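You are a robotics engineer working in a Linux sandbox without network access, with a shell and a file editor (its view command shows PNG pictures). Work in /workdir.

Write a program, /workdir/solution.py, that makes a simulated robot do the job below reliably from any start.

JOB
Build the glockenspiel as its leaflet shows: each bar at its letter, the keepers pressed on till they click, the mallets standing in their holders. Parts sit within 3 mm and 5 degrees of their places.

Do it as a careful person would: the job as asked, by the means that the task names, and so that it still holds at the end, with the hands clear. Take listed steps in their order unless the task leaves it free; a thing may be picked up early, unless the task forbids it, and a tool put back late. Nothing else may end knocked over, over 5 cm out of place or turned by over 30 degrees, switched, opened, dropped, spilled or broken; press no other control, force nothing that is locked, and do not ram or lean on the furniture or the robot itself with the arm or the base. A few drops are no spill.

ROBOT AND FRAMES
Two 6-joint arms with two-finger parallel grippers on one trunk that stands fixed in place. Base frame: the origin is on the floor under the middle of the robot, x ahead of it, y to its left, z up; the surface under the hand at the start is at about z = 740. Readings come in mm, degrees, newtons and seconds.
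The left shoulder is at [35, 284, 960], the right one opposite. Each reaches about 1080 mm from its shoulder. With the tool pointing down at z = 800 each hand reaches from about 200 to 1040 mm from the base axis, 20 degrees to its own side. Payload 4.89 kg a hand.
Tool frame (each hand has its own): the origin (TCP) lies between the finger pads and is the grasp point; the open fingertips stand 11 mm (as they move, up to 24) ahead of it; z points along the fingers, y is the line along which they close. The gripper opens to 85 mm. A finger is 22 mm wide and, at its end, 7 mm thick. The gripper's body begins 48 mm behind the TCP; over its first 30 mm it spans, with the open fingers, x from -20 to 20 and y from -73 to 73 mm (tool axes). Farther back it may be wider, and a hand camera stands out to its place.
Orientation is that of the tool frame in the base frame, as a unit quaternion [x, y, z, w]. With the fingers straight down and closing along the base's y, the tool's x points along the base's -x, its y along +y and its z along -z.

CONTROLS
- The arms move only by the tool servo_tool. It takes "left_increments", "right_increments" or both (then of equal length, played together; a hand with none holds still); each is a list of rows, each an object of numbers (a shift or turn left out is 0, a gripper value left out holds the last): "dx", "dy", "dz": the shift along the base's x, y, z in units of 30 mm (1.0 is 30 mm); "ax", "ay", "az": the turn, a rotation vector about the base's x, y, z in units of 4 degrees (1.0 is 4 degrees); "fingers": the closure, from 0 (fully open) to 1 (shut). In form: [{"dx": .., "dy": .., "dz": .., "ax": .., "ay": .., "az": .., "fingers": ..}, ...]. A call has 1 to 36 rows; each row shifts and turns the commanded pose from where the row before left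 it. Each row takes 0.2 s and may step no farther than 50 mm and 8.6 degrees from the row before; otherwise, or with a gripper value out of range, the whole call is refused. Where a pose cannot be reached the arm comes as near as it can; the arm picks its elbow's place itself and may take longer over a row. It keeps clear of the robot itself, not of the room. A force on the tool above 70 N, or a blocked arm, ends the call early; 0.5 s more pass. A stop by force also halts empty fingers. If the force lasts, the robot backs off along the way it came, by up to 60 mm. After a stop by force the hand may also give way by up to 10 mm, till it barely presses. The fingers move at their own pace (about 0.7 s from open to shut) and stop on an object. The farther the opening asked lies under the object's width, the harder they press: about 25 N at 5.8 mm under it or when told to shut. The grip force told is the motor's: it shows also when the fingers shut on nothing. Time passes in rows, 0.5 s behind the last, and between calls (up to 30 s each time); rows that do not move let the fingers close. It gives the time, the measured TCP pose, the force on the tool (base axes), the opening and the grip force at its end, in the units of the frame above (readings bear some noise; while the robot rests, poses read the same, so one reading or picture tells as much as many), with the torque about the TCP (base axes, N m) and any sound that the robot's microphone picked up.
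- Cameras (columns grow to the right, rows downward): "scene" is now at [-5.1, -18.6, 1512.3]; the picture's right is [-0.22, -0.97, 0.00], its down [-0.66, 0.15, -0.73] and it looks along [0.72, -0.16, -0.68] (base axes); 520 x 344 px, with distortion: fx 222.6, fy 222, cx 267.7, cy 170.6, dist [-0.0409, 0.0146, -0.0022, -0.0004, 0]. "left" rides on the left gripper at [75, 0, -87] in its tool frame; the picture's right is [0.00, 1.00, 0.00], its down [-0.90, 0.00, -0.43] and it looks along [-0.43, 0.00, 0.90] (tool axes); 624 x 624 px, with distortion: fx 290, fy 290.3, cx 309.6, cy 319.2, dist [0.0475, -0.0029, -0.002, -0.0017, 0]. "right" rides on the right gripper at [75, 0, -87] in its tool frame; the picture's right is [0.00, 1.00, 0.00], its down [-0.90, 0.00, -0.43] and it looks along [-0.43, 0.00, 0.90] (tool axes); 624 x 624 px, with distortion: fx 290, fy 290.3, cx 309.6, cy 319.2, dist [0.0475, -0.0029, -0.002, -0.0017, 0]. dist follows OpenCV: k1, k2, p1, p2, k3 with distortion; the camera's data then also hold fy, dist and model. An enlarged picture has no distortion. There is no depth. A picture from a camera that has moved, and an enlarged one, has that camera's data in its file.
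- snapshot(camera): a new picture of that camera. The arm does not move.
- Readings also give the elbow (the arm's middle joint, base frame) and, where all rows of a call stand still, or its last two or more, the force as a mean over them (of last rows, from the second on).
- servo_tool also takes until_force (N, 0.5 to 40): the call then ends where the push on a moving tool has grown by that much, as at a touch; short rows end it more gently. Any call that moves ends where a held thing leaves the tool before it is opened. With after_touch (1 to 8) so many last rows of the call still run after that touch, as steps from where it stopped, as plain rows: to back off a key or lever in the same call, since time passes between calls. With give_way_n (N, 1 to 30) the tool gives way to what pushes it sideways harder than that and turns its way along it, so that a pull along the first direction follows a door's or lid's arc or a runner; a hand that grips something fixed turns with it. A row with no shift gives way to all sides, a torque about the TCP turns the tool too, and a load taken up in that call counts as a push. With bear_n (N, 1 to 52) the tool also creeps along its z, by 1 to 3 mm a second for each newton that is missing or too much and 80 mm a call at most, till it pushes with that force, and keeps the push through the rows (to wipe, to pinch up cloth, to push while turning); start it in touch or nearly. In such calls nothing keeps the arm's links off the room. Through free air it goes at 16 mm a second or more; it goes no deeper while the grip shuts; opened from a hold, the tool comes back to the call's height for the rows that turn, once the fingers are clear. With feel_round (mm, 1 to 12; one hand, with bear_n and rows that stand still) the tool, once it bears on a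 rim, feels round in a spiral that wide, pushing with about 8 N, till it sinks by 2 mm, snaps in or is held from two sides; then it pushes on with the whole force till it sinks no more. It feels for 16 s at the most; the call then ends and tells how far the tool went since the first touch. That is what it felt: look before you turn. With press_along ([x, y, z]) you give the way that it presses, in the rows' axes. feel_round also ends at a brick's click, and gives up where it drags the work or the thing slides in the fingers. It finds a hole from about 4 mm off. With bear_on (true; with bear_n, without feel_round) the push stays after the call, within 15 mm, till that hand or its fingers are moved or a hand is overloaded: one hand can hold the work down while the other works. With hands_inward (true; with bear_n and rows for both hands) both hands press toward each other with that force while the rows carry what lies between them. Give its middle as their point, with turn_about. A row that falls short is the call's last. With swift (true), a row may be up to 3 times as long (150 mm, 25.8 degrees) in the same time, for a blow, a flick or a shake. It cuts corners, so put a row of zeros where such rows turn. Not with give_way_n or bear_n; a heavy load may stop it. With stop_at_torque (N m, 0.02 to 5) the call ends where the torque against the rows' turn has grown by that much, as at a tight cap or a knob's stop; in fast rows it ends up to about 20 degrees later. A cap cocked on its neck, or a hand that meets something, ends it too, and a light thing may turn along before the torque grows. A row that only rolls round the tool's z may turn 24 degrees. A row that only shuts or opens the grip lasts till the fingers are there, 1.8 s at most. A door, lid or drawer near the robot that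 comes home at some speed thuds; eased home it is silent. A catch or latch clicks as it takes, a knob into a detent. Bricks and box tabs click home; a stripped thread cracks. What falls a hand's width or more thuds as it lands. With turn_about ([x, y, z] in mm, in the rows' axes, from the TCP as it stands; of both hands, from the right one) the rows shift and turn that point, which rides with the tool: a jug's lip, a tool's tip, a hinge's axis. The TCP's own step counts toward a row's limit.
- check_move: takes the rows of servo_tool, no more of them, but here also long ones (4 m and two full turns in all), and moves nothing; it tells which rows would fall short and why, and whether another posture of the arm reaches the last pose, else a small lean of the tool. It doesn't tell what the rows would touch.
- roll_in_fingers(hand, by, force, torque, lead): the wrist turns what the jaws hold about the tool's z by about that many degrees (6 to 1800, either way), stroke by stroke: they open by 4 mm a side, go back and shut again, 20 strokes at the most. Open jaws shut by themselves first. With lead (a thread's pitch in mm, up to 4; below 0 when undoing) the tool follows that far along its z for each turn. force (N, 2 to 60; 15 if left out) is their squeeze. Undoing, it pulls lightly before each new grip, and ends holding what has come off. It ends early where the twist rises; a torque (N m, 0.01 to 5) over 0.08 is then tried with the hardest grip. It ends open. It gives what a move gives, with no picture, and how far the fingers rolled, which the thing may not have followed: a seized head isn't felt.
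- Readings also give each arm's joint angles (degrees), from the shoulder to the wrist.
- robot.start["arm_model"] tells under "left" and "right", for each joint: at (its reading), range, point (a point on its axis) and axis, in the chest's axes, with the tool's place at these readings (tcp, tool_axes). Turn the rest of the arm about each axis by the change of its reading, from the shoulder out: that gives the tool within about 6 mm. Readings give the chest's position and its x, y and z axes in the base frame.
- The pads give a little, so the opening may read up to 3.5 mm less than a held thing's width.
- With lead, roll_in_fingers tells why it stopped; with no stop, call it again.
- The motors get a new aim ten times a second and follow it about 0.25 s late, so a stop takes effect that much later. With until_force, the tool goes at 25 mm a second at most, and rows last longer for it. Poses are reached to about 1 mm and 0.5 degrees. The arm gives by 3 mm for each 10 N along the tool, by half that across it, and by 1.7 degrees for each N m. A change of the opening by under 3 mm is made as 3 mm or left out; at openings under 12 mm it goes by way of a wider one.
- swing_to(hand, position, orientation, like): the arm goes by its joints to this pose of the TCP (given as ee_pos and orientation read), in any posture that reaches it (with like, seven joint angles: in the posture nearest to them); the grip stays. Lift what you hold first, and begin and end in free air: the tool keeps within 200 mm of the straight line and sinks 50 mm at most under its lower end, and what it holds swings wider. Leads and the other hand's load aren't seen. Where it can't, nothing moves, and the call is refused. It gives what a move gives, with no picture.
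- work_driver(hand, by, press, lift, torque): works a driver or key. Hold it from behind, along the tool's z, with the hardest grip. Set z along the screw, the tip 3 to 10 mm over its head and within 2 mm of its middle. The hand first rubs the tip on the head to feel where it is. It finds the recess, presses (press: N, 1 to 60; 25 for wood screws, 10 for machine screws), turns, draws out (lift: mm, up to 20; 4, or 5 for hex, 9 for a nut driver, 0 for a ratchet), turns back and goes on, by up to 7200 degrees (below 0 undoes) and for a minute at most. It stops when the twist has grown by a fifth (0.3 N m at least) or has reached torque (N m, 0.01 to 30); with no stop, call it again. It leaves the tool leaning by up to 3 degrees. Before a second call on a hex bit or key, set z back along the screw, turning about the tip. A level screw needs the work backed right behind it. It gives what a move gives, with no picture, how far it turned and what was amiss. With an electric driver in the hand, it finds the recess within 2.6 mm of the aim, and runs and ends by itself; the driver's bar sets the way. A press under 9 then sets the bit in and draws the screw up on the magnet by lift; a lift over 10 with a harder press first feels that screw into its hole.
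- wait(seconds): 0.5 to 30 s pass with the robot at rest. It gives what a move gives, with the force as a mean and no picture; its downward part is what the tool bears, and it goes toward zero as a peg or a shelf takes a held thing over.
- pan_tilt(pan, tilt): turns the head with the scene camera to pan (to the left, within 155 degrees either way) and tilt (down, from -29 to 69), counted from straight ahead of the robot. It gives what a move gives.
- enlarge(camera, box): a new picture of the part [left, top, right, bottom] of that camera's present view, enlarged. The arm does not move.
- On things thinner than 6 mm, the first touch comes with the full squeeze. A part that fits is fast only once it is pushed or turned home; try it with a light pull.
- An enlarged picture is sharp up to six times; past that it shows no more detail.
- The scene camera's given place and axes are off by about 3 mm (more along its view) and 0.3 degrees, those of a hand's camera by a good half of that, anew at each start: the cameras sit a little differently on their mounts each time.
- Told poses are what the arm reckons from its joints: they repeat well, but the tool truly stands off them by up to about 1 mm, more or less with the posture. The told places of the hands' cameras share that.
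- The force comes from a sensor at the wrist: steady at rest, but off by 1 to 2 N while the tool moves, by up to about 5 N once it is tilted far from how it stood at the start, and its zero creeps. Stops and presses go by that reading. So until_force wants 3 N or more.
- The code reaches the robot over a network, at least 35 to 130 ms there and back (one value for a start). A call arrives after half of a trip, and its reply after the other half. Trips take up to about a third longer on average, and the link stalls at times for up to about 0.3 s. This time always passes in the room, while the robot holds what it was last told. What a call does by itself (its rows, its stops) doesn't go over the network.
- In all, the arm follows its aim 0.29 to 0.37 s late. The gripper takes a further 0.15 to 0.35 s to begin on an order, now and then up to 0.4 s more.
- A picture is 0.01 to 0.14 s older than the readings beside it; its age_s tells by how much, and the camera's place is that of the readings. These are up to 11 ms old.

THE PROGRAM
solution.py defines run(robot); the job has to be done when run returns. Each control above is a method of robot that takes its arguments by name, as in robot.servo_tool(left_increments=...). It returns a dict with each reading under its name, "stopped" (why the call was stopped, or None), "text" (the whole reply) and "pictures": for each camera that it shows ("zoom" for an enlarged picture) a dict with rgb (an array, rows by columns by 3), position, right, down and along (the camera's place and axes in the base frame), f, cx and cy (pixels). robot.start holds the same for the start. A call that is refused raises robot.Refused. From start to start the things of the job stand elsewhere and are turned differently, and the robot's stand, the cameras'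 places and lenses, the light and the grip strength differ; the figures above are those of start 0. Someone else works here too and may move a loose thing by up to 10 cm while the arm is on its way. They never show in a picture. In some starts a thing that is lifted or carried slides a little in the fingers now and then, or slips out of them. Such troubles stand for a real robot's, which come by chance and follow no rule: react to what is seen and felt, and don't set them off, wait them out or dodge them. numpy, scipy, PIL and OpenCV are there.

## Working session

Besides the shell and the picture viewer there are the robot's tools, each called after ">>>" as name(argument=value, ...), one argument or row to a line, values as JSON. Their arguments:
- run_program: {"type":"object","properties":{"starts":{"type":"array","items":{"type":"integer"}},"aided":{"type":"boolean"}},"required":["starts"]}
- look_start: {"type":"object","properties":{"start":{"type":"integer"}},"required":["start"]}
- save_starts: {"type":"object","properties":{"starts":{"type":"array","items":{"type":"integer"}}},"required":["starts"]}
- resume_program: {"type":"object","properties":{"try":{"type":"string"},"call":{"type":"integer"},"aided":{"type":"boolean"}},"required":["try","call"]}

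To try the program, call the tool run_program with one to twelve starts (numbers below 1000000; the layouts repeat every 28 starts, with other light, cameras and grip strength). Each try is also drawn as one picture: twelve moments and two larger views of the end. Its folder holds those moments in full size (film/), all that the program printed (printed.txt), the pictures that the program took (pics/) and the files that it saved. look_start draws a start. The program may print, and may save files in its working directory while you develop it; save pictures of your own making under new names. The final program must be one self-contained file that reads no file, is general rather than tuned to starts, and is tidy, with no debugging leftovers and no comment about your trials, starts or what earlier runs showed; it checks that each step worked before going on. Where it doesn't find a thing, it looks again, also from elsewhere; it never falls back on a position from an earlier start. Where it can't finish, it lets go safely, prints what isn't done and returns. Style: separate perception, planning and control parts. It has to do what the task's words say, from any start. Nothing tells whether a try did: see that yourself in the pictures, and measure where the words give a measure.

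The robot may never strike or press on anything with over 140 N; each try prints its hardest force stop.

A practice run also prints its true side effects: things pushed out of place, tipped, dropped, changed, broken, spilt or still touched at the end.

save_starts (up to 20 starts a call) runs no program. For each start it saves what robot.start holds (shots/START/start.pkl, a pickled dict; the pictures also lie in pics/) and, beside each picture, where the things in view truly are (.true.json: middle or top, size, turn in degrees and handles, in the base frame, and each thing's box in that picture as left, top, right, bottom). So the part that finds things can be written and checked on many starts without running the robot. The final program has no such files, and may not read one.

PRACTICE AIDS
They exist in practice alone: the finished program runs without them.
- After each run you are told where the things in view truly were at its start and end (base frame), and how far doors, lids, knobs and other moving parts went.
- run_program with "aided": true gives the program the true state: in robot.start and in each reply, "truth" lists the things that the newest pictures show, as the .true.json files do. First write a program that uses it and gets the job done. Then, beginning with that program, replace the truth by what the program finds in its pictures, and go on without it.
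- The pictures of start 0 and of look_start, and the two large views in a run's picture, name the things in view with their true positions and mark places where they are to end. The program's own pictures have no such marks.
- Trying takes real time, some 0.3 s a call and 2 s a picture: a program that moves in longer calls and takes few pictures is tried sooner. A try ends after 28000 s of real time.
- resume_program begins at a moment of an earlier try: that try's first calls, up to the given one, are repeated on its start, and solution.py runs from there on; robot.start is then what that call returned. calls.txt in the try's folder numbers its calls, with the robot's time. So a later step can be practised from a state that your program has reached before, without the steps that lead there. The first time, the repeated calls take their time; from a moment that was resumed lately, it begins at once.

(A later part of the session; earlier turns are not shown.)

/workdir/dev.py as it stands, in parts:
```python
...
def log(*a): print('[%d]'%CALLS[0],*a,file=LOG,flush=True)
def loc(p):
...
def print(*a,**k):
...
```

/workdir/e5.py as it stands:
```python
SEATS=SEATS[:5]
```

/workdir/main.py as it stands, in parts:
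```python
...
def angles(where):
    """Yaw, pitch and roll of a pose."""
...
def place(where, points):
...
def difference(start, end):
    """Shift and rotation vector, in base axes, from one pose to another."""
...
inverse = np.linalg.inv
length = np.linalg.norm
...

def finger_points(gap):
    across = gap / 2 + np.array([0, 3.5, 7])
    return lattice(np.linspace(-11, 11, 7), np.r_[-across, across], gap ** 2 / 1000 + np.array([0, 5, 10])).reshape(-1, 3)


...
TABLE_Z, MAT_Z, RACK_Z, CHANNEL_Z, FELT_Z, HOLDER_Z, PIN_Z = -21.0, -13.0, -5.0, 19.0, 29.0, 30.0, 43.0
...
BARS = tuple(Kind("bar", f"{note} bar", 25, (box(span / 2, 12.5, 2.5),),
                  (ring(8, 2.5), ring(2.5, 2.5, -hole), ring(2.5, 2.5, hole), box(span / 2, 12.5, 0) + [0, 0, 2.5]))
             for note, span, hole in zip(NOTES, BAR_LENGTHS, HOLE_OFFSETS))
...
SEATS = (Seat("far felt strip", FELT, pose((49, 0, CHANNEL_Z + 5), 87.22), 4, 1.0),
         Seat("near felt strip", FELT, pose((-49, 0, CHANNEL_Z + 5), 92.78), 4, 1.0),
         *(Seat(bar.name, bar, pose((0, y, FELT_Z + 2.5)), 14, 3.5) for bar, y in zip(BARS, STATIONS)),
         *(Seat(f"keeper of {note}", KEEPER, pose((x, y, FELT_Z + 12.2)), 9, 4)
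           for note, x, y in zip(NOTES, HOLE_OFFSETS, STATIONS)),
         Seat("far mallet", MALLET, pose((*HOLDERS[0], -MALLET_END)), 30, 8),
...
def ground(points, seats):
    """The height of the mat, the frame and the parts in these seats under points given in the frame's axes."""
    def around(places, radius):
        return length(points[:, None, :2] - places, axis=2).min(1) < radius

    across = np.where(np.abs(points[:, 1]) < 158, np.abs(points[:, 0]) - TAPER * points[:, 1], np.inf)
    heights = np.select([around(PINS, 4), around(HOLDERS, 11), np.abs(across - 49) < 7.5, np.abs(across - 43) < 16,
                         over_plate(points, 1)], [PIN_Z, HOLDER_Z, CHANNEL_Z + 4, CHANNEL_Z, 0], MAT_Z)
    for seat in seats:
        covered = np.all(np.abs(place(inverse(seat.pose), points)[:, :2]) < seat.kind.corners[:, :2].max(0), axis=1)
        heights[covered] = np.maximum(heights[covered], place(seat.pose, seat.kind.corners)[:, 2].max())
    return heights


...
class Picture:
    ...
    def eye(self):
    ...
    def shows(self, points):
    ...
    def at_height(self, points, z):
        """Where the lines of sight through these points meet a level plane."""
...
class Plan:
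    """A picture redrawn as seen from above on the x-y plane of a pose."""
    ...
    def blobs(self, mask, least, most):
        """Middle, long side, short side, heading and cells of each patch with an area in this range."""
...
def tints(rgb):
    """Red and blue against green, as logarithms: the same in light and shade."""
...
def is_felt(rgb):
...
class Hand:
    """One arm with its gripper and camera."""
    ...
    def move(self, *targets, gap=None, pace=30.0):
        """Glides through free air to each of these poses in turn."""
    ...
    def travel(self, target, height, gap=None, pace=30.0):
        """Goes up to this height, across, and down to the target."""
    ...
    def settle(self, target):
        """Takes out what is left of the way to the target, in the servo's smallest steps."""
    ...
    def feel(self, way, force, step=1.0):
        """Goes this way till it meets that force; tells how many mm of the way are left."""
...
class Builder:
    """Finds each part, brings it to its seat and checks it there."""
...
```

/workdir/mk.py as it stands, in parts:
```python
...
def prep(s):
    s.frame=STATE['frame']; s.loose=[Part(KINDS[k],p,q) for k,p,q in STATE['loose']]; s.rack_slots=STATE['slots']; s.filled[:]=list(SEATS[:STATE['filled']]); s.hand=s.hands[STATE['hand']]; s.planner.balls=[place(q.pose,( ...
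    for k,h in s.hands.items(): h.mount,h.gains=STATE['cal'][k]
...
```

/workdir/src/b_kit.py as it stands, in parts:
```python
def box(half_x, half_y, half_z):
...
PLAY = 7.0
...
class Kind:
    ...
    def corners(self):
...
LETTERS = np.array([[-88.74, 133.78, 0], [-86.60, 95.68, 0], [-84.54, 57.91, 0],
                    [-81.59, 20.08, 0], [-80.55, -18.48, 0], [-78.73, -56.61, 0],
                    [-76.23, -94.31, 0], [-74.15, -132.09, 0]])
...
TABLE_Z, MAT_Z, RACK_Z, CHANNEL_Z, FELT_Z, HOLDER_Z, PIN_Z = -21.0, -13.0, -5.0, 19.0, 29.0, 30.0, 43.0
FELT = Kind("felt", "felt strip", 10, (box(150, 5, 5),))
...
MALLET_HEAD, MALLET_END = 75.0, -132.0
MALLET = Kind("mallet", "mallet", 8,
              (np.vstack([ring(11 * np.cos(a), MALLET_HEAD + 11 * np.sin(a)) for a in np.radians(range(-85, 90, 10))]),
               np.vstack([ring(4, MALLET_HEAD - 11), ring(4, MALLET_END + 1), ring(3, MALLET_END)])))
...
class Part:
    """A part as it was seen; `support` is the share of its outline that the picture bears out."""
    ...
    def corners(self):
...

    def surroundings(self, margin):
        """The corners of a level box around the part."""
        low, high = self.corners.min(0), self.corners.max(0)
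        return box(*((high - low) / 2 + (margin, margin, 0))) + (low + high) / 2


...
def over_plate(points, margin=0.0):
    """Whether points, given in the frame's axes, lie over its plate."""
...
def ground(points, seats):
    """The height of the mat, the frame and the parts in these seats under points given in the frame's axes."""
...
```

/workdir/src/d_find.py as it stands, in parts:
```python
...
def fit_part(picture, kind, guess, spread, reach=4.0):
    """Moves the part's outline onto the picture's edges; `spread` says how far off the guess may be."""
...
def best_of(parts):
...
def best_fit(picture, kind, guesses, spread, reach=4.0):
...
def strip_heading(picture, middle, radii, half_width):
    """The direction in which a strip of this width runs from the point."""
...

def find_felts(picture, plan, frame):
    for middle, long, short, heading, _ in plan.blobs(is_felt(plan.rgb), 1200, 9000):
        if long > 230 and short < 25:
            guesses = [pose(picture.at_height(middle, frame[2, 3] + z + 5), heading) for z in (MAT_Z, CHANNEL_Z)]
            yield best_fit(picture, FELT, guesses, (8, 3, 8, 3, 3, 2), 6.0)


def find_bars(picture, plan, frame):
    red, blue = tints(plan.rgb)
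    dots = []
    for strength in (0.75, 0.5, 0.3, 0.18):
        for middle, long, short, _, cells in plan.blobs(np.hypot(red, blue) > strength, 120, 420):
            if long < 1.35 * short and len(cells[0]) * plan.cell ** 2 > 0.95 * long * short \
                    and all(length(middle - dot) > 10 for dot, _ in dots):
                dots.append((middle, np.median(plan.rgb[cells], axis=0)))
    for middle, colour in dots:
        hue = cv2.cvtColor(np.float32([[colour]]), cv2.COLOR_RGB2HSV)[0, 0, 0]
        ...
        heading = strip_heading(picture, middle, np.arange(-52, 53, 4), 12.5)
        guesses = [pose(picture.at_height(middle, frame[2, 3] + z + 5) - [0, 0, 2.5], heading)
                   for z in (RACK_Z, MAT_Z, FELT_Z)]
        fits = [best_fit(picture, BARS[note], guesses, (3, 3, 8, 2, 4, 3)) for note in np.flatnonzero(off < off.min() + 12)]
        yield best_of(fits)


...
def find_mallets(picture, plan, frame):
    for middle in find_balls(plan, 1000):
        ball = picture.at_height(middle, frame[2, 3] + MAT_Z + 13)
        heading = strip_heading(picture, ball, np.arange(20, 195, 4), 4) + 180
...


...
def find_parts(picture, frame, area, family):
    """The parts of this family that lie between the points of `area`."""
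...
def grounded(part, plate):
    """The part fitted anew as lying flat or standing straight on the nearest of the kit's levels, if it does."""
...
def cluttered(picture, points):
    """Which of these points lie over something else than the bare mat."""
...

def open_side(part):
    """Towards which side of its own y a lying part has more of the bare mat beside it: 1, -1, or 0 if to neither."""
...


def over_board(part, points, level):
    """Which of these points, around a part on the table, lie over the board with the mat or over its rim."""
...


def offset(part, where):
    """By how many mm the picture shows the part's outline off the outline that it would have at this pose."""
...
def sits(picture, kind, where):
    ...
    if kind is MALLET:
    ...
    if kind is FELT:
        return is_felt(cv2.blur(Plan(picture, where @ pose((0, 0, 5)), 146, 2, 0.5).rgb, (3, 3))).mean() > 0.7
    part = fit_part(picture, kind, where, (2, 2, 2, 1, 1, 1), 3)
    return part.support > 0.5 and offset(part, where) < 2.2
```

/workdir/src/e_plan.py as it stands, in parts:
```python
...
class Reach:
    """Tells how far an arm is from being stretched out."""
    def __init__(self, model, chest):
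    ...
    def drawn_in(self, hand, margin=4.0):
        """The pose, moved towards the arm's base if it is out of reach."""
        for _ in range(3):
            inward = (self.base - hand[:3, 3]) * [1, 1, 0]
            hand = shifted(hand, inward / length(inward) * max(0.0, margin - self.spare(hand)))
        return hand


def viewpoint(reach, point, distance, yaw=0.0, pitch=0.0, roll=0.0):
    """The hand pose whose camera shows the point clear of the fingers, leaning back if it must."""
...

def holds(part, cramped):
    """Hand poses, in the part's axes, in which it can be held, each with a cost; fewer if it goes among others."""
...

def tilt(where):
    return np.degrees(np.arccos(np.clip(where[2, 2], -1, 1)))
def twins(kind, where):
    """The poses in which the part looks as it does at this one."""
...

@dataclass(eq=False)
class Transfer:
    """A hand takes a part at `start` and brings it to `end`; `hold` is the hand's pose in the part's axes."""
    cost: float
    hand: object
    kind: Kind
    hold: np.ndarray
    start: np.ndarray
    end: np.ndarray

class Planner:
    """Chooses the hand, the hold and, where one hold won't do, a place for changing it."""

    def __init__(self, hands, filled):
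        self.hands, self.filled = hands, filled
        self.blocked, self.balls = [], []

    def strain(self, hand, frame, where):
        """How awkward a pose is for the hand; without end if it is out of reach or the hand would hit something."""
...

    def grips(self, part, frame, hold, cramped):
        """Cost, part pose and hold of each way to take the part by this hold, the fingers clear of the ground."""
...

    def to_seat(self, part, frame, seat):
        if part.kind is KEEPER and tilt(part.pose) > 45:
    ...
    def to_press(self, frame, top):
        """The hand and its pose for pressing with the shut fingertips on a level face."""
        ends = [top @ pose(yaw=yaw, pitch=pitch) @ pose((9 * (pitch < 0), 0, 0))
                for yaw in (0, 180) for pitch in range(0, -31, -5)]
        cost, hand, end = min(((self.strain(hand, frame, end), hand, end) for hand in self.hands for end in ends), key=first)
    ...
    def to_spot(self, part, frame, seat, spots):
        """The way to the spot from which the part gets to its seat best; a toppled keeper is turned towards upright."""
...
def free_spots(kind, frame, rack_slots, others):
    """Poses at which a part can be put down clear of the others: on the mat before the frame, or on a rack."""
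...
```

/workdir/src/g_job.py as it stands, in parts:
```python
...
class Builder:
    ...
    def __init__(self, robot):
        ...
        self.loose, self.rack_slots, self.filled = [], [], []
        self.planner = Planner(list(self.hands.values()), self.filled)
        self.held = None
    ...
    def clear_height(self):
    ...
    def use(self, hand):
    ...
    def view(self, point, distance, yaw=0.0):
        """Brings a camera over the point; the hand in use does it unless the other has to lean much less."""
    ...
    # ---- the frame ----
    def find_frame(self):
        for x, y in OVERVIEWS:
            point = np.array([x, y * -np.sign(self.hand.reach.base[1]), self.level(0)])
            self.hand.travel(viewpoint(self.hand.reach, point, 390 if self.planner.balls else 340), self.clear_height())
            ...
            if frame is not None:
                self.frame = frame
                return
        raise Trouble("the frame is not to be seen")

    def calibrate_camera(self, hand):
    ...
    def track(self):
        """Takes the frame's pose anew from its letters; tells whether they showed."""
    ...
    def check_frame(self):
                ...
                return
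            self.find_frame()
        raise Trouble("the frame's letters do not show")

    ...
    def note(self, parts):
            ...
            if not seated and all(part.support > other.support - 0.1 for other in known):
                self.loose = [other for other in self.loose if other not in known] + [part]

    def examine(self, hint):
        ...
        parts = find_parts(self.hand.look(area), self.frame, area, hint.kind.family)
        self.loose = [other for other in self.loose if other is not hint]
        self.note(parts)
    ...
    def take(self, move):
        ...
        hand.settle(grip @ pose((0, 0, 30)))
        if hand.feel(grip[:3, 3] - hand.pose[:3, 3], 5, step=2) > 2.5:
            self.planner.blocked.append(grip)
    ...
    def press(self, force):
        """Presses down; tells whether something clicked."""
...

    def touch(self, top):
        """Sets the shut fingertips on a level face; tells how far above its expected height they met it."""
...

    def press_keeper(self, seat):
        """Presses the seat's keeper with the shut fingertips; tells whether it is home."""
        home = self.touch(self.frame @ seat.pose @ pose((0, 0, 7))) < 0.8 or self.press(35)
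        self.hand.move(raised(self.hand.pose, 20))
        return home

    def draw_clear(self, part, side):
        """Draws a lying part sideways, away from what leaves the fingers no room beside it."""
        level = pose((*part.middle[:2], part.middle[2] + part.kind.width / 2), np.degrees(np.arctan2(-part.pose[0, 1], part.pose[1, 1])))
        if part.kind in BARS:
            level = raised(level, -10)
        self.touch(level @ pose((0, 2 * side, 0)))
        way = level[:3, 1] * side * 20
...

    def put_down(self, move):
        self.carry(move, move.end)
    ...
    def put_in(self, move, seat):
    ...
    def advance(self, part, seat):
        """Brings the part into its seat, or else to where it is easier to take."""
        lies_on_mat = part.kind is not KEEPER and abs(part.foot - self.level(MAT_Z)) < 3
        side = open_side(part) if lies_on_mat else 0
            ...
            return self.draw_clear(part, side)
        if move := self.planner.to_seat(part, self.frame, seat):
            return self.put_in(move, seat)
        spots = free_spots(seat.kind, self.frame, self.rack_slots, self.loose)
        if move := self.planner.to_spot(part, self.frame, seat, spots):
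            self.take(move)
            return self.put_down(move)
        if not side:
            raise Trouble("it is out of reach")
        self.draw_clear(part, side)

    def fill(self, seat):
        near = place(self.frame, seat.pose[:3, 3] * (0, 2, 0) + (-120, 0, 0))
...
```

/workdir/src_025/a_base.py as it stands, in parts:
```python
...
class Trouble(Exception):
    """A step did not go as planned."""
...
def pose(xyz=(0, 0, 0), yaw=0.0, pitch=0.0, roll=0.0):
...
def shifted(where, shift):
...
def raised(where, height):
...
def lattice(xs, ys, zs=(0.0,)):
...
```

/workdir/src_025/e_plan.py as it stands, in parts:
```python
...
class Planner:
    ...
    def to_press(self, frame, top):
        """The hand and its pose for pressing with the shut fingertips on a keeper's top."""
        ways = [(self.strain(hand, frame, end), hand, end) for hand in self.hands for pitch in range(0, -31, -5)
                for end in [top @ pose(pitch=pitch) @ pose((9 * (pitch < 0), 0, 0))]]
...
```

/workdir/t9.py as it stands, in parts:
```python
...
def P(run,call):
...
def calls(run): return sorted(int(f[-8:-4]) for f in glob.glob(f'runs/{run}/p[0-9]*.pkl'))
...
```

View /workdir/v/a.png

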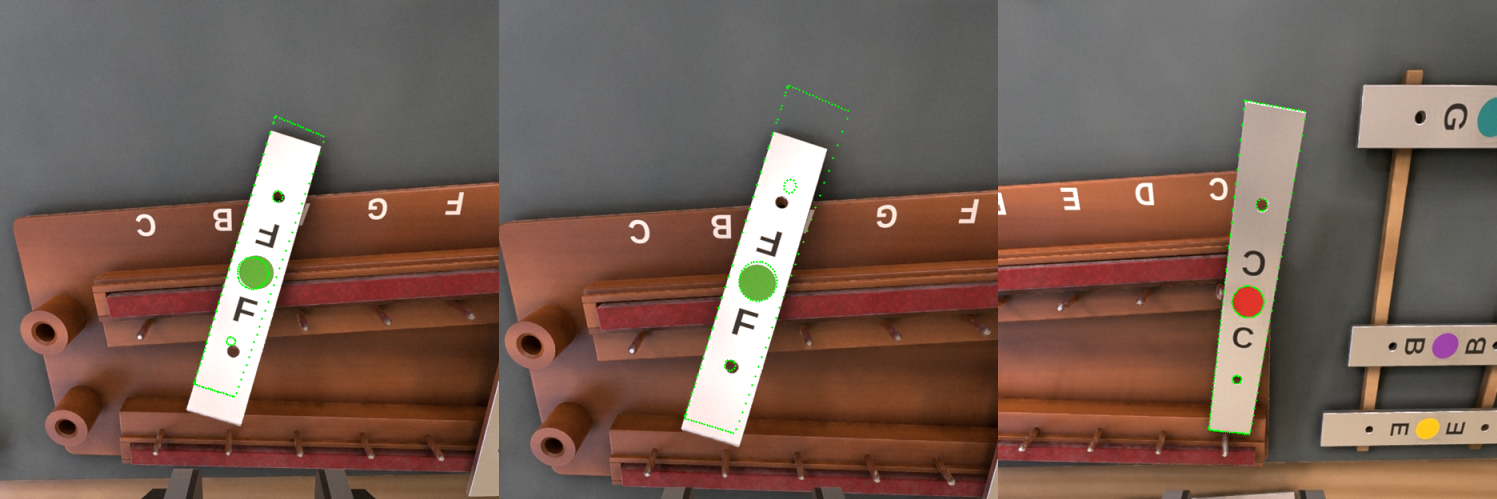

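```bash
cd /workdir && cat > ed.py <<'E'
def sub(f,a,b,n=1):
    f='/workdir/'+f
    s=open(f).read(); assert s.count(a)>=1,(f,a); open(f,'w').write(s.replace(a,b) if n==0 else s.replace(a,b,n))
def cut(f,a,b,new=''):
    f='/workdir/'+f
    s=open(f).read(); i=s.index(a); j=s.index(b,i); open(f,'w').write(s[:i]+new+s[j:])
E
python3 - <<'E'
from ed import *
cut('src/d_find.py','def open_side(part):','def over_board(')
cut('src/g_job.py','    def draw_clear(','    def put_down(')
cut('src/g_job.py','    def touch(self, top):','    def put_down(','''    def press_keeper(self, seat):
        """Presses the seat's keeper with the shut fingertips; tells whether it is home."""
        hand, end = self.planner.to_press(self.frame, self.frame @ seat.pose @ pose((0, 0, 7)))
        self.use(hand)
        hand.travel(raised(end, 12), self.clear_height(), gap=0)
        hand.settle(raised(end, 12))
        hand.feel((0, 0, -16), 5)
        home = self.press(35) or hand.pose[2, 3] - end[2, 3] < 0.8
        hand.move(raised(hand.pose, 20))
        return home

''')
cut('src/g_job.py','        lies_on_mat = part.kind','    def fill(self, seat):','''        if move := self.planner.to_seat(part, self.frame, seat):
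            self.put_in(move, seat)
        elif move := self.planner.to_spot(part, self.frame, seat, free_spots(part.kind, self.frame, self.rack_slots, self.loose)):
            self.take(move)
            self.put_down(move)
        else:
            raise Trouble("it is out of reach")

''')
sub('src/e_plan.py','''        """The hand and its pose for pressing with the shut fingertips on a level face."""
        ends = [top @ pose(yaw=yaw, pitch=pitch) @ pose((9 * (pitch < 0), 0, 0))
                for yaw in (0, 180) for pitch in range(0, -31, -5)]''','''        """The hand and its pose for pressing with the shut fingertips on a keeper's top."""
        ends = [top @ pose(pitch=pitch) @ pose((9 * (pitch < 0), 0, 0)) for pitch in range(0, -31, -5)]''')
sub('src/d_find.py','''        guesses = [pose(picture.at_height(middle, frame[2, 3] + z + 5) - [0, 0, 2.5], heading)
                   for z in (RACK_Z, MAT_Z, FELT_Z)]
        fits = [best_fit(picture, BARS[note], guesses, (3, 3, 8, 2, 4, 3)) for note in np.flatnonzero(off < off.min() + 12)]
        yield best_of(fits)
''','''        yield best_of(fit_bar(picture, BARS[note], pose(middle, heading), frame[2, 3])
                      for note in np.flatnonzero(off < off.min() + 12))
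''')
sub('src/d_find.py','''def find_bars(picture, plan, frame):''','''def fit_bar(picture, kind, dot, plate):
    """The bar whose dot shows at this place: lying level, or else leaning on something."""
    def guesses(levels, leans):
        return [shifted(dot, picture.at_height(dot[:3, 3], plate + z + 5) - dot[:3, 3]) @ pose(pitch=pitch, roll=roll)
                @ pose((0, 0, -2.5)) for z in levels for pitch, roll in leans]

    level = best_fit(picture, kind, guesses((RACK_Z, MAT_Z, FELT_Z), [(0, 0)]), (3, 3, 8, 2, 4, 3))
    if level.support > 0.65 or not picture.shows(level.corners).all():
        return level
    leans = [(pitch, 0) for pitch in range(-36, 37, 12)] + [(0, -30), (0, 30)]
    leaning = best_fit(picture, kind, guesses((0, 14, 28, 42), leans), (3, 3, 8, 10, 8, 4), 6.0)
    leaning = fit_part(picture, kind, leaning.pose, (3, 3, 8, 15, 8, 4))
    return leaning if leaning.support > level.support + 0.1 else level


def find_bars(picture, plan, frame):''')
sub('src/d_find.py','''        return is_felt(cv2.blur(Plan(picture, where @ pose((0, 0, 5)), 146, 2, 0.5).rgb, (3, 3))).mean() > 0.7
''','''        return np.median(np.add(*tints(Plan(picture, where @ pose((0, 0, 5)), 146, 2, 0.5).rgb))) > 0.55
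''')
sub('src/d_find.py','part.support > 0.5 and offset(part, where) < 2.2','part.support > 0.45 and offset(part, where) < 2.5')
cut('src/a_base.py','def finger_points(gap):','\n\n\n# ====' if False else '    across = gap','def finger_points(gap):\n')
sub('src/a_base.py','''    across = gap / 2 + np.array([0, 3.5, 7])
    return lattice(np.linspace(-11, 11, 7), np.r_[-across, across], gap ** 2 / 1000 + np.array([0, 5, 10])).reshape(-1, 3)
''','''    """Points of the two pads and of the fingers behind them, in the hand's axes."""
    pad = lattice(np.linspace(-11, 11, 7), (0, 3.5, 7), (0, 5, 10)).reshape(-1, 3)
    back = lattice(np.linspace(-8, 8, 5), (9.5, 12), (7, 15, 25)).reshape(-1, 3)
    finger = np.vstack([pad, back]) + (0, gap / 2, gap ** 2 / 1000)
    return np.vstack([finger, finger * (1, -1, 1)])
''')
E
python3 mk.py; time python3 t19.py 027_start16 214,-55,-79,29 218,-55,-79,29 163,-16,265,3; cat > t20.py <<'E'
from t9 import *
import re
for run in sorted(glob.glob('runs/02[3-7]*')):
    run=run[5:]; L=open(f'runs/{run}/log.txt').read().split('\n'); out=[]
    seats=[int(re.match(r'\[(\d+)\]',l)[1]) for l in L if 'SEAT' in l and ('near felt' in l or 'low C bar' in l)]
    for k,c in enumerate(seats):
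        if not os.path.exists(f'runs/{run}/p{c:04d}.pkl'): continue
        p=P(run,c)
        out.append([round(float(np.median(np.add(*m.tints(m.Plan(p,p.frame@s.pose@m.pose((0,0,5)),146,2,0.5).rgb)))),2) for s in m.SEATS[:2]])
    print(run,out,end='; ')
E
python3 t20.py
```

```text
027_start16 214 F bar [-55.4 -79.   28.5 164.2  34.4  -6.7] 0.83
027_start16 218 F bar [-55.4 -79.   28.2 164.2  34.4  -6.8] 0.82
027_start16 163 E bar [-16.6 265.9   3.2  89.2   0.1   0.2] 0.74
023_start11 [[0.89, 0.21], [0.89, 0.95]]; 023_start12 [[0.86, 0.2], [0.86, 0.92]]; 023_start18 [[0.86, 0.2], [0.86, 0.94]]; 023_start2 [[0.89, 0.22], [0.89, 0.95]]; 023_start5 [[0.87, 0.21], [0.86, 0.93]]; 023_start8 [[0.87, 0.22], [0.87, 0.97]]; 024_start12 [[0.86, 0.19], [0.86, 0.93]]; 024_start15 [[0.9, 0.2], [0.9, 0.98]]; 024_start23 [[0.88, 0.23], [0.88, 0.94]]; 024_start25 [[0.86, 0.22], [0.86, 0.9]]; 024_start27 [[0.91, 0.24], [0.9, 0.94]]; 024_start5 [[0.87, 0.21], [0.87, 0.95]]; 025_start0 [[0.9, 0.21], [0.9, 0.94]]; 025_start1 [[0.91, 0.23], [0.92, 0.97]]; 025_start15 [[0.9, 0.2], [0.9, 0.97]]; 025_start3 [[0.89, 0.22], [0.89, 0.94]]; 025_start4 [[0.9, 0.23], [0.9, 0.94]]; 025_start5 [[0.87, 0.21], [0.87, 0.94]]; 025_start6 [[0.86, 0.22], [0.86, 0.91]]; 025_start7 [[0.88, 0.23], [0.89, 0.93]]; 026_start5 []; 027_start10 [[0.86, 0.19], [0.85, 0.92]]; 027_start13 []; 027_start14 [[0.86, 0.21], [0.86, 0.94]]; 027_start16 [[0.83, 0.19], [0.84, 0.92]]; 027_start9 [[0.92, 0.21], [0.92, 0.96]]; Traceback (most recent call last):
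  File "<stdin>", line 56, in <module>
  File "/workdir/ed.py", line 6, in cut
    s=open(f).read(); i=s.index(a); j=s.index(b,i); open(f,'w').write(s[:i]+new+s[j:])
                        ~~~~~~~^^^
ValueError: substring not found

real	0m2.440s
user	0m2.565s
sys	0m0.060s
```

View /workdir/v/a.png

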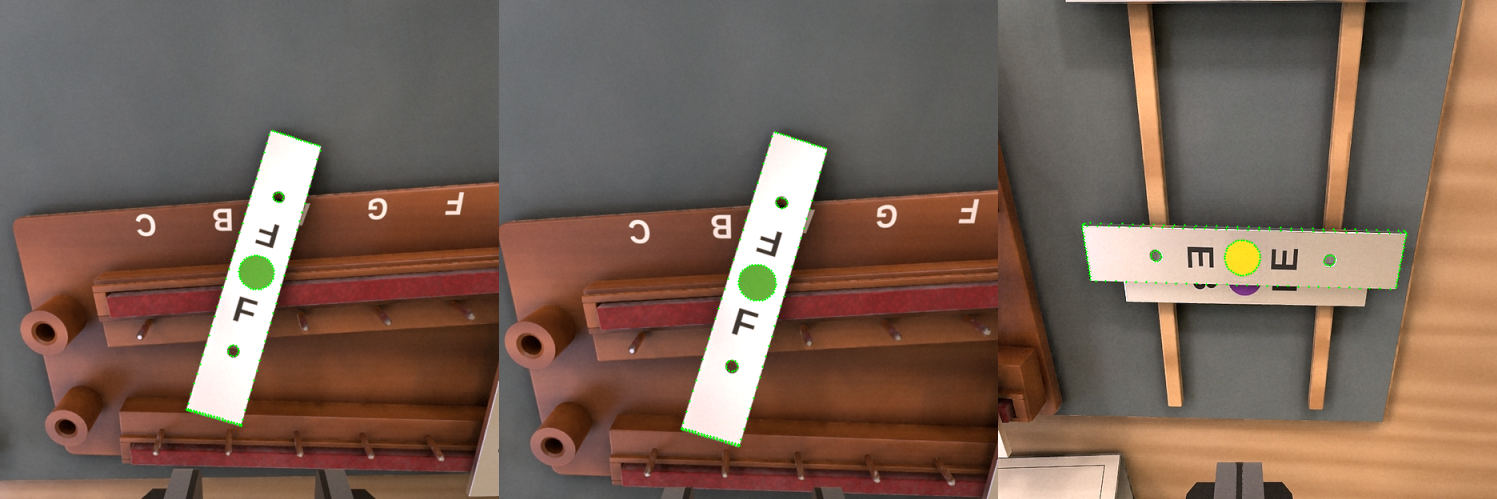

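```bash
cd /workdir && python3 - <<'E'
from ed import *
sub('src/b_kit.py','''    across = gap / 2 + np.array([0, 3.5, 7])
    return lattice(np.linspace(-11, 11, 7), np.r_[-across, across], gap ** 2 / 1000 + np.array([0, 5, 10])).reshape(-1, 3)
''','''    """Points of the two pads and of the fingers behind them, in the hand's axes."""
    pad = lattice(np.linspace(-11, 11, 7), (0, 3.5, 7), (0, 5, 10)).reshape(-1, 3)
    back = lattice(np.linspace(-8, 8, 5), (9.5, 12), (7, 15, 25)).reshape(-1, 3)
    finger = np.vstack([pad, back]) + (0, gap / 2, gap ** 2 / 1000)
    return np.vstack([finger, finger * (1, -1, 1)])
''')
cut('src/d_find.py','def find_felts(','def find_bars(','''def fit_long_part(picture, kind, mark, plate, levels, from_mark=np.eye(4)):
    """The part that runs along x through `mark`: lying at one of these levels, or else leaning on something."""
    def guess(z, lean):
        point, along = picture.at_height(mark[:3, 3], plate + z), mark[:3, 0]
        up = np.cross(along, np.cross(picture.eye - point, along))
        x, y, rise = along * np.cos(np.radians(lean)) + up / length(up) * np.sin(np.radians(lean))
        return pose(point, np.degrees(np.arctan2(y, x)), -np.degrees(np.arcsin(rise))) @ from_mark

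    spread, reach = {FELT: ((8, 3, 8, 3, 3, 2), 6), MALLET: ((6, 3, 3, 2, 3, 0.01), 4)}.get(kind, ((3, 3, 8, 2, 4, 3), 4))
    lying = best_fit(picture, kind, [guess(z, 0) for z in levels], spread, reach)
    if lying.support > 0.6 or not picture.shows(lying.corners).all():
        return lying
    guesses = [guess(z, lean) for z in range(0, 60, 14) for lean in np.arange(-3, 4) * 1800 / kind.size]
    leaning = best_fit(picture, kind, guesses, np.multiply(spread, 2.5), 6.0)
    leaning = fit_part(picture, kind, leaning.pose, np.multiply(spread, 2.5))
    return leaning if leaning.support > lying.support + 0.1 else lying


def find_felts(picture, plan, frame):
    for middle, long, short, heading, _ in plan.blobs(is_felt(plan.rgb), 1200, 9000):
        if long > 230 and short < 25:
            yield fit_long_part(picture, FELT, pose(middle, heading), frame[2, 3], (MAT_Z + 5, 5, CHANNEL_Z + 5))


''')
sub('src/d_find.py','''        yield best_of(fit_bar(picture, BARS[note], pose(middle, heading), frame[2, 3])
                      for note in np.flatnonzero(off < off.min() + 12))
''','''        levels = np.array([RACK_Z, MAT_Z, FELT_Z]) + 5
        yield best_of(fit_long_part(picture, BARS[note], pose(middle, heading), frame[2, 3], levels, pose((0, 0, -2.5)))
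                      for note in np.flatnonzero(off < off.min() + 12))
''')
cut('src/d_find.py','        ball = picture.at_height(middle, frame[2, 3] + MAT_Z + 13)','\n\nFINDERS','''        ball = picture.at_height(middle, frame[2, 3])
        heading = strip_heading(picture, ball, np.arange(20, 195, 4), 4) + 180
        yield best_of(fit_long_part(picture, MALLET, pose(ball, heading), frame[2, 3], (MAT_Z + 13,),
                                    pose(pitch=pitch) @ pose((0, 0, -MALLET_HEAD))) for pitch in (90, 88))
''')
cut('src/e_plan.py','def holds(part, cramped):','def tilt(where):','''def flat_holds(kind, depth, alongs, pitches, rolls):
    """Holds across a felt or a bar, with the fingertips' middle at `depth(pitch)`."""
    for along, aside, pitch, roll in itertools.product(alongs, (0, -2, 2), pitches, rolls):
        where = pose((along, aside, depth(pitch)), 0, pitch, roll)
        edges = place(where, lattice((-11, 11), (-kind.width / 2, kind.width / 2)))[..., 2]
        bite = kind.corners[:, 2].max() - edges.min(0).max()
        yield Hold(where, 0.3 * abs(along) + 4 * abs(aside) + 0.4 * abs(pitch) * (kind is FELT), bite - 2.5)


def holds(part, cramped):
    """The ways to hold a part; fewer if it is to go among others."""
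    def corner_at(height):
        return lambda pitch: height + 11 * abs(np.sin(np.radians(pitch)))

    if part.kind is FELT:
        alongs, pitches = ((0, -38, 38), (0, -10)) if cramped else (range(-114, 115, 19), (15, 0, -10, -25))
        return list(flat_holds(FELT, corner_at(0.5), alongs, pitches, (0,)))
    if part.kind in BARS:
        choices = [((0,), (0, -10, -15, -20, -25), (0, -5, 5, -10, 10))]
        if not cramped:
            choices += [((0, -12), (-25, -33), (-13, 13, -16, 16)), (range(-48, 49, 12), (30, 15, 0, -15, -30), (0, -10, 10))]
        return [hold for choice in choices for hold in flat_holds(part.kind, lambda pitch: -4, *choice)]
    if part.kind is MALLET:
        return [Hold(pose(pitch=pitch) @ pose((0, 0, -4), yaw), 0, 5.5) for pitch, yaw in ((-50, 0), (-90, 0), (-90, 180))]
    if tilt(part.pose) < 45:
        return [Hold(pose((-0.16 * pitch, 0, corner_at(-4.5)(pitch)), 0, pitch), 0, 3 if cramped else 8)
                for pitch in (0, -10, -15, -20, -25, -30)]
    level = pose(pitch=-tilt(part.pose))
    by_sides = [Hold(level @ pose((-along * np.sign(lean), 0, 1), 0, lean) @ pose(yaw=yaw), along, 8)
                for lean in (35, -35) for along in (2, 5) for yaw in (0, 180)]
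    by_ends = [Hold(level @ pose(yaw=yaw) @ pose((aside, 0, -3.5)), abs(aside), 8) for yaw in (90, -90) for aside in (0, -7, 7)]
    return by_sides + by_ends


''')
sub('src/e_plan.py','def flat_holds(','''@dataclass(eq=False)
class Hold:
    """A hand's pose in a part's axes; it still grips when it is `slack` mm higher."""
    pose: np.ndarray
    cost: float
    slack: float


def flat_holds(''')
sub('src/e_plan.py','''    hold: np.ndarray
    start: np.ndarray''','''    hold: np.ndarray
    slack: float
    start: np.ndarray''')
cut('src/e_plan.py','    def grips(self','    def to_seat(','''    def crowding(self, part, frame, hand):
        """How much of the fingers, and of some room around them, would be within other things."""
        room = place(hand, finger_points(part.kind.width + PLAY + 3) * (1.15, 1, 1))
        crowded = np.zeros(len(room), bool)
        for other in self.loose:
            if length(other.middle - hand[:3, 3]) < other.kind.size + 30:
                crowded |= other.holds(room)
        if part.picture and part.foot > frame[2, 3] + TABLE_Z + 4:
            local = place(inverse(frame), room)
            crowded |= cluttered(part.picture, room) & (local[:, 2] < MAT_Z + 17) & ~over_plate(local, -3)
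        return crowded.sum()

    def grips(self, part, frame, hold):
        """Cost, part pose and lift of each way to take the part by this hold, the fingers clear of the ground."""
        plate = frame[2, 3]
        for start in twins(part.kind, part.pose):
            if (start @ hold.pose)[2, 2] < 0.5:
                continue
            fingers = place(start @ hold.pose, finger_points(part.kind.width + PLAY))
            if part.foot < plate + TABLE_Z + 4:
                floor = np.where(over_board(part, fingers, plate + MAT_Z), MAT_Z, TABLE_Z)
            else:
                floor = ground(place(inverse(frame), fingers), self.filled)
            lift = max((plate + floor + 1.2 - fingers[:, 2]).max(), 0)
            if lift <= hold.slack:
                hand = raised(start @ hold.pose, lift)
                failures = sum(length(np.concatenate(difference(hand, other))) < 20 for other in self.blocked)
                yield hold.cost + 3 * lift + 40 * failures + self.crowding(part, frame, hand), start, lift

    def transfer(self, part, frame, ends, cramped):
        """The easiest way to bring the part to one of these (cost, pose) pairs, or None."""
        best, least = None, np.inf
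        for hold in sorted(holds(part, cramped), key=lambda hold: hold.cost):
            grips = list(self.grips(part, frame, hold)) if hold.cost + min(ends, key=first)[0] < least else []
            for hand in self.hands if grips else ():
                take, start, lift = min(((cost + self.strain(hand, frame, raised(start @ hold.pose, lift)), start, lift)
                                         for cost, start, lift in grips), key=first)
                if take >= least:
                    continue
                held = inverse(start) @ raised(start @ hold.pose, lift)
                put, end = min(((cost + self.strain(hand, frame, end @ held) + length(difference(start, end)[1]) / 45, end)
                                for cost, end in ends), key=first)
                if take + put < least:
                    least = take + put
                    best = Transfer(least, hand, part.kind, held, hold.slack - lift, start, end)
        return best

''')
sub('src/e_plan.py','''    def __init__(self, hands, filled):
        self.hands, self.filled = hands, filled
''','''    def __init__(self, hands, loose, filled):
        self.hands, self.loose, self.filled = hands, loose, filled
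''')
sub('src/b_kit.py','''    def surroundings(self, margin):''','''    def holds(self, points):
        """Which of these points lie within the part's own box."""
        local = place(inverse(self.pose), points)
        return np.all((local > self.kind.corners.min(0)) & (local < self.kind.corners.max(0)), axis=-1)

    def surroundings(self, margin):''')
sub('src/b_kit.py','def holds(self, points)','def contains(self, points)')
sub('src/e_plan.py','other.holds(room)','other.contains(room)')
sub('src/g_job.py','Planner(list(self.hands.values()), self.filled)','Planner(list(self.hands.values()), self.loose, self.filled)')
sub('src/g_job.py','self.loose = [other for other in self.loose if other not in known] + [part]','self.loose[:] = [other for other in self.loose if other not in known] + [part]')
sub('src/g_job.py','self.loose = [other for other in self.loose if other is not hint]','self.loose.remove(hint)')
sub('src/g_job.py','''5, step=2) > 2.5:''','''5, step=2) > np.clip(move.slack, 1.5, 4):''')
sub('src/g_job.py','''        for _ in range(3):
            self.view(place(self.frame, LETTERS.mean(0)), 260)
            if self.track():
                return
            self.find_frame()
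        raise Trouble("the frame's letters do not show")
''','''        for _ in range(2):
            self.view(place(self.frame, LETTERS.mean(0)), 260)
            if self.track() or not self.find_frame():
                return
''')
sub('src/g_job.py','''    def find_frame(self):
''','''    def find_frame(self):
        """Seeks the frame from several places; tells whether it was found."""
''')
sub('src/g_job.py','''                self.frame = frame
                return
        raise Trouble("the frame is not to be seen")
''','''                self.frame = frame
                return True
        return False
''')
sub('src/g_job.py','''        self.find_frame()
        for side in ("left", "right"):''','''        if not self.find_frame():
            raise Trouble("the frame is not to be seen")
        for side in ("left", "right"):''')
sub('mk.py',"s.loose=[Part","s.loose[:]=[Part")
E
python3 mk.py; cat > t14.py <<'E'
from t9 import *
import time,warnings
warnings.simplefilter('ignore')
np.set_printoptions(precision=0,suppress=True,linewidth=200)
class H: pass
KINDS=[m.FELT,*m.BARS,m.KEEPER,m.MALLET]
for a in sys.argv[1:]:
    if '_start' in a:
        run=a; st=pickle.load(open(f'runs/{run}/start.pkl','rb')); hands=[]
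        for s in ('right','left'):
            h=H(); h.side=s; h.reach=m.Reach(st['arm_model'][s],np.array(st['chest position'])); hands.append(h)
        continue
    c,x,y=map(int,a.split(','))
    sc=max(k for k in [int(f.split('_')[-1][:-4]) for f in glob.glob(f'runs/{run}/state_*.pkl')] if k<=c)
    S=pickle.load(open(f'runs/{run}/state_{sc}.pkl','rb')); seat=m.SEATS[S['filled']]
    p=P(run,c); X=m.place(p.frame,(x,y,0)); loc=lambda w:np.r_[m.place(m.inverse(p.frame),w[:3,3]),m.angles(m.inverse(p.frame)@w)]
    r=seat.kind.size/2+25; t=time.time()
    qs=m.find_parts(p,p.frame,m.box(r,r,0)+X,seat.kind.family)
    q0=min([q for q in qs if q.kind is seat.kind],key=lambda q:m.length(q.middle-X)); q=m.grounded(q0,p.frame[2,3]); t1=time.time()
    loose=[m.Part(KINDS[k],w) for k,w,_ in S['loose'] if KINDS[k] is not seat.kind]+[o for o in qs if o is not q0]
    pl=m.Planner(hands,loose,list(m.SEATS[:S['filled']]))
    mv=pl.to_seat(q,p.frame,seat); what='seat'
    if not mv: mv=pl.to_spot(q,p.frame,seat,m.free_spots(seat.kind,p.frame,S['slots'],loose)); what='spot'
    print(run,c,seat.name,loc(q.pose),'%.2f'%q.support,what,mv and (mv.hand.side,round(mv.cost),round(float(mv.slack),1),str(mv.hold[:3,3]),str(loc(mv.start@mv.hold)),str(loc(mv.end@mv.hold))),'%.1f+%.1fs'%(t1-t,time.time()-t1))
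E
python3 t14.py 027_start9 106,-38,146 027_start10 142,-43,186 100,-119,40 027_start14 139,-16,-64 027_start16 163,-16,265 214,-55,-79 027_start13 70,49,0 025_start5 164,-109,-73 139,55,268 024_start5 410,-130,-100 349,-96,203
```

```text
027_start9 106 low C bar [-39. 147.  31. 172.  -6.   1.] 0.90 spot ('right', 18, 4.0, '[12.  0. -4.]', '[-28. 145.  25.  -8.   6.  -1.]', '[-130.  -32.  -14.  -90.    0.    0.]') 0.1+0.4s
027_start10 142 low C bar [-43. 187. -10.   5.  -0.   0.] 0.73 spot ('left', 64, 2.6, '[24.  2. -3.]', '[-20. 190. -13.   5.  -0.   0.]', '[-162.    4.  -13.   90.    0.    0.]') 0.3+0.6s
027_start10 100 near felt strip [-120.   40.   -8.   90.   -0.   -0.] 0.82 seat ('right', 4, 2.0, '[0. 0. 0.]', '[-120.   40.   -8.   90.   -0.   -0.]', '[-49.  -0.  24.  93.   0.   0.]') 0.1+0.0s
027_start14 139 D bar [ -17.  -64.   31. -154.   -0.    1.] 0.87 spot ('right', 42, 6.8, '[12.  0. -4.]', '[ -6. -59.  27.  26. -15.  -1.]', '[-130.   -8.  -14.   90.  -15.    0.]') 0.1+1.1s
027_start16 163 E bar [-17. 266.   3.  89.   0.   0.] 0.74 seat ('left', 25, 8.6, '[-0.  0. -4.]', '[-17. 266.  -1. -91. -25.  -0.]', '[  0.  57.  28.  -0. -25.   0.]') 0.1+0.2s
027_start16 214 F bar [-55. -79.  29. 164.  34.  -7.] 0.83 seat ('right', 25, 3.7, '[ 0.  0. -4.]', '[-53. -79.  25. -10. -45.  15.]', '[  0.  19.  28.  -0. -10.  10.]') 0.8+0.1s
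027_start13 70 far felt strip [59.  4.  3. 87.  0.  1.] 0.73 spot None 0.1+0.3s
025_start5 164 E bar [-110.  -73.  -10.   90.    0.   -0.] 0.77 spot None 0.1+0.9s
025_start5 139 E bar [ 55. 269.  -2.  89.   0.   0.] 0.81 spot ('left', 67, 2.4, '[ 0. -0. -1.]', '[ 55. 269.  -3. -91. -25.  13.]', '[-130.  -20.  -11.  -90.  -25.   13.]') 0.2+1.7s
024_start5 410 keeper of E [-129.  -98.   -6.  -90.   90.    0.] 0.84 spot ('right', 29, 8.0, '[-1.  0. -2.]', '[-129.  -96.   -5.  -90.   35.    0.]', '[-162.  -20.   -6.    0.  -35.    0.]') 0.3+1.1s
024_start5 349 keeper of E [ -96.  204.   -6. -114.   90.    0.] 0.81 spot ('left', 73, 8.0, '[ 3.  7. -0.]', '[-90. 201. -10. -24.  -0.   0.]', '[-154.   57.  -10.  -30.    0.    0.]') 0.3+1.1s
```

```bash
cd /workdir && python3 - <<'E'
from ed import *
sub('src/e_plan.py','(0, -2, 2), pitches','(0, -2.5, 2.5), pitches')
sub('src/e_plan.py','''            choices += [((0, -12), (-25, -33), (-13, 13, -16, 16)), (range(-48, 49, 12), (30, 15, 0, -15, -30), (0, -10, 10))]
''','''            alongs = np.linspace(-1, 1, 11) * (part.kind.size / 2 - 10)
            choices += [((0, -12), (-25, -33), (-13, 13, -16, 16)), (alongs, (30, 15, 0, -15, -30), (0, -10, 10))]
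''')
sub('src/b_kit.py','over_plate(points, 1)]','over_plate(points)]')
E
head -3 runs/027_start9/calls.txt; sed -n 97,101p runs/027_start9/calls.txt; ls runs/027_start{9,10,14,16}/state_* | tr '\n' ' '
cat > mk.py <<'E'
import sys,glob,base64,re,pickle
parts=[open(f).read() for f in sorted(glob.glob('/workdir/src/[a-z]_*.py'))]
open('/workdir/main.py','w').write(''.join(parts))
if len(sys.argv)>1: parts.append('\n\n'+open('/workdir/dev.py').read())
if len(sys.argv)>2:
    table={}
    for run,call in zip(sys.argv[2::2],sys.argv[3::2]):
        call=int(call); d=f'/workdir/runs/{run}'
        sc=max(k for k in [int(f.split('_')[-1][:-4]) for f in glob.glob(f'{d}/state_*.pkl')] if k<=call)
        line=[l for l in open(f'{d}/calls.txt') if l.split() and l.split()[0]==str(call)][0]
        t=float(re.findall(r'[\d.]+',line)[-1]) if not re.search(r't ?=? ?([\d.]+)',line) else float(re.search(r't ?=? ?([\d.]+)',line)[1])
        table[t]=(call,open(f'{d}/state_{sc}.pkl','rb').read(),open(f'{d}/start.pkl','rb').read())
    print(list(table))
    parts.append(f'''
import base64
TABLE=pickle.loads(base64.b64decode({base64.b64encode(pickle.dumps(table))!r}))
_run=run
def run(robot):
    global STATE,START
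    CALLS[0],STATE,START=TABLE[min(TABLE,key=lambda t:abs(t-robot.start['t']))]; STATE=pickle.loads(STATE); START=pickle.loads(START)
    for v in START['pictures'].values(): v['rgb']=np.zeros((*v['rgb'].shape[:2],3),np.uint8)
    _run(robot)
_Hinit=Hand.__init__
def hinit(s,robot,side):
    now=robot.start; robot.start=START; _Hinit(s,robot,side); robot.start=now
    s.reading=robot.r.wait(seconds=0.5); CALLS[0]+=1
Hand.__init__=hinit
def prep(s):
    s.frame=STATE['frame']; s.loose[:]=[Part(KINDS[k],p,q) for k,p,q in STATE['loose']]; s.rack_slots=STATE['slots']; s.filled[:]=list(SEATS[:STATE['filled']]); s.planner.balls=[place(q.pose,(0,0,75)) for q in s.filled if q.kind is MALLET]
    s.hand=max(s.hands.values(),key=lambda h:h.pose[0,3])
    for k,h in s.hands.items(): h.mount,h.gains=STATE['cal'][k]
    global SEATS_LEFT
    SEATS_LEFT=[globals().get('NSEATS',99)]
Builder.prepare=prep
_fill=Builder.fill
def fill1(s,seat):
    if seat not in s.filled and SEATS_LEFT[0]>0: SEATS_LEFT[0]-=1; _fill(s,seat)
Builder.fill=fill1
''')
if len(sys.argv)>1: parts.append(open(sys.argv[1]).read())
open('/workdir/solution.py','w').write(''.join(parts))
E
echo "NSEATS=1; TRIES=6" > e5.py; python3 mk.py e5.py 027_start9 99 027_start10 135 027_start14 132 027_start16 207 025_start5 160; python3 t14.py 025_start5 164,-109,-73
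```

```text
1 3.1 s servo_tool
2 5.0 s servo_tool
3 7.8 s servo_tool
97 177.1 s servo_tool
98 178.4 s servo_tool
99 179.8 s servo_tool
100 180.9 s servo_tool
101 182.7 s servo_tool
runs/027_start10/state_119.pkl runs/027_start10/state_26.pkl runs/027_start10/state_72.pkl runs/027_start14/state_106.pkl runs/027_start14/state_26.pkl runs/027_start14/state_47.pkl runs/027_start14/state_66.pkl runs/027_start16/state_106.pkl runs/027_start16/state_142.pkl runs/027_start16/state_194.pkl runs/027_start16/state_26.pkl runs/027_start16/state_63.pkl runs/027_start16/state_84.pkl runs/027_start9/state_26.pkl runs/027_start9/state_50.pkl runs/027_start9/state_85.pkl [179.8, 252.4, 251.6, 402.7, 318.1]
025_start5 164 E bar [-110.  -73.  -10.   90.    0.   -0.] 0.77 spot ('right', 56, 2.4, '[-61.   2.  -2.]', '[-112. -134.  -13.   90.    0.   -0.]', '[  -6. -367.   -4.   90.   -0.   -0.]') 0.1+0.9s
```

>>> resume_program(
  try="027_start9",
  call=99,
  aided=true,
)

```text
start 9: the program ran to its end; ended at 246 s after 37 calls; force stops 0; side effects: none; picture: runs/028_start9/film.png
truly, at the start (base frame, mm): felt strip middle [763.0, -264.0, 753.0], turned -90.0 degrees; mallet middle [652.0, -243.0, 761.0], turned 0.0 degrees; felt strip middle [726.0, -264.0, 753.0], turned -90.0 degrees; mallet middle [687.0, -275.0, 761.0], turned 180.0 degrees; low c note bar middle [829.0, 23.0, 758.0], turned 0.0 degrees; d note bar middle [886.0, -551.0, 758.0], turned 0.0 degrees; e note bar middle [943.0, 23.0, 758.0], turned 0.0 degrees; f note bar middle [772.0, -551.0, 758.0], turned 0.0 degrees; g note bar middle [772.0, 23.0, 758.0], turned 0.0 degrees; a note bar middle [943.0, -551.0, 758.0], turned 0.0 degrees; b note bar middle [886.0, 23.0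, 758.0], turned 0.0 degrees; high c note bar middle [829.0, -551.0, 758.0], turned 0.0 degrees; rubber keeper middle [689.0, -113.0, 755.0], turned 178.0 degrees; rubber keeper middle [737.0, -477.0, 755.0], turned 139.0 degrees; rubber keeper middle [668.0, -6.0, 755.0], turned -90.0 degrees; rubber keeper middle [668.0, -522.0, 755.0], turned -90.0 degrees
truly, at the end (base frame, mm): felt strip middle [940.0, -245.0, 785.0], turned -93.0 degrees; mallet middle [652.0, -243.0, 761.0], turned 0.0 degrees; felt strip middle [842.0, -246.0, 785.0], turned -87.0 degrees; mallet middle [687.0, -275.0, 761.0], turned 180.0 degrees; low c note bar middle [890.0, -113.0, 792.0], turned -90.0 degrees; d note bar middle [886.0, -551.0, 758.0], turned 0.0 degrees; e note bar middle [943.0, 23.0, 758.0], turned 0.0 degrees; f note bar middle [772.0, -551.0, 758.0], turned 0.0 degrees; g note bar middle [772.0, 23.0, 758.0], turned 0.0 degrees; a note bar middle [943.0, -551.0, 758.0], turned 0.0 degrees; b note bar middle [886.0, 23.0, 758.0], turned 0.0 degrees; high c note bar middle [829.0, -551.0, 758.0], turned 0.0 degrees; rubber keeper middle [689.0, -113.0, 755.0], turned 178.0 degrees; rubber keeper middle [668.0, -6.0, 755.0], turned -90.0 degrees; rubber keeper middle [715.0, 48.0, 755.0], turned 38.0 degrees; rubber keeper middle [708.0, -565.0, 755.0], turned -90.0 degrees
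Not done: D bar, E bar, F bar, G bar, A bar, B bar, high C bar, keeper of low C, keeper of D, keeper of E, keeper of F, keeper of G, keeper of A, keeper of B, keeper of high C, far mallet, near mallet
```

>>> resume_program(
  try="027_start10",
  call=135,
  aided=true,
)

```text
start 10: the program ran to its end; ended at 374 s after 67 calls; force stops 0; side effects: none; picture: runs/029_start10/film.png
truly, at the start (base frame, mm): felt strip middle [763.0, -114.0, 753.0], turned -90.0 degrees; mallet middle [652.0, -93.0, 761.0], turned 0.0 degrees; felt strip middle [726.0, -114.0, 753.0], turned -90.0 degrees; mallet middle [687.0, -125.0, 761.0], turned 180.0 degrees; low c note bar middle [829.0, 173.0, 758.0], turned 0.0 degrees; d note bar middle [886.0, -401.0, 758.0], turned 0.0 degrees; e note bar middle [943.0, 173.0, 758.0], turned 0.0 degrees; f note bar middle [772.0, -401.0, 758.0], turned 0.0 degrees; g note bar middle [772.0, 173.0, 758.0], turned 0.0 degrees; a note bar middle [943.0, -401.0, 758.0], turned 0.0 degrees; b note bar middle [886.0, 173.0, 758.0], turned 0.0 degrees; high c note bar middle [829.0, -401.0, 758.0], turned 0.0 degrees; rubber keeper middle [683.0, 49.0, 755.0], turned 167.0 degrees; rubber keeper middle [740.0, -288.0, 755.0], turned 37.0 degrees; rubber keeper middle [659.0, 78.0, 755.0], turned -22.0 degrees; rubber keeper middle [663.0, -333.0, 755.0], turned -82.0 degrees
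truly, at the end (base frame, mm): felt strip middle [842.0, -95.0, 785.0], turned -87.0 degrees; mallet middle [652.0, -93.0, 761.0], turned 0.0 degrees; felt strip middle [941.0, -95.0, 785.0], turned -93.0 degrees; mallet middle [687.0, -125.0, 761.0], turned 180.0 degrees; low c note bar middle [848.0, 91.0, 750.0], turned -85.0 degrees; d note bar middle [886.0, -401.0, 758.0], turned 0.0 degrees; e note bar middle [943.0, 173.0, 758.0], turned 0.0 degrees; f note bar middle [772.0, -401.0, 758.0], turned 0.0 degrees; g note bar middle [772.0, 173.0, 758.0], turned 0.0 degrees; a note bar middle [943.0, -401.0, 758.0], turned 0.0 degrees; b note bar middle [886.0, 173.0, 758.0], turned 0.0 degrees; high c note bar middle [829.0, -401.0, 758.0], turned 0.0 degrees; rubber keeper middle [683.0, 49.0, 755.0], turned 167.0 degrees; rubber keeper middle [740.0, -288.0, 755.0], turned 37.0 degrees; rubber keeper middle [659.0, 78.0, 755.0], turned -22.0 degrees; rubber keeper middle [663.0, -333.0, 755.0], turned -82.0 degrees
low C bar: something is in the way of the fingers at the low C bar
low C bar: something is in the way of the fingers at the low C bar
low C bar: something is in the way of the fingers at the low C bar
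low C bar: something is in the way of the fingers at the low C bar
low C bar: something is in the way of the fingers at the low C bar
low C bar: something is in the way of the fingers at the low C bar
Stopped: the low C bar could not be put in
Not done: low C bar, D bar, E bar, F bar, G bar, A bar, B bar, high C bar, keeper of low C, keeper of D, keeper of E, keeper of F, keeper of G, keeper of A, keeper of B, keeper of high C, far mallet, near mallet
```

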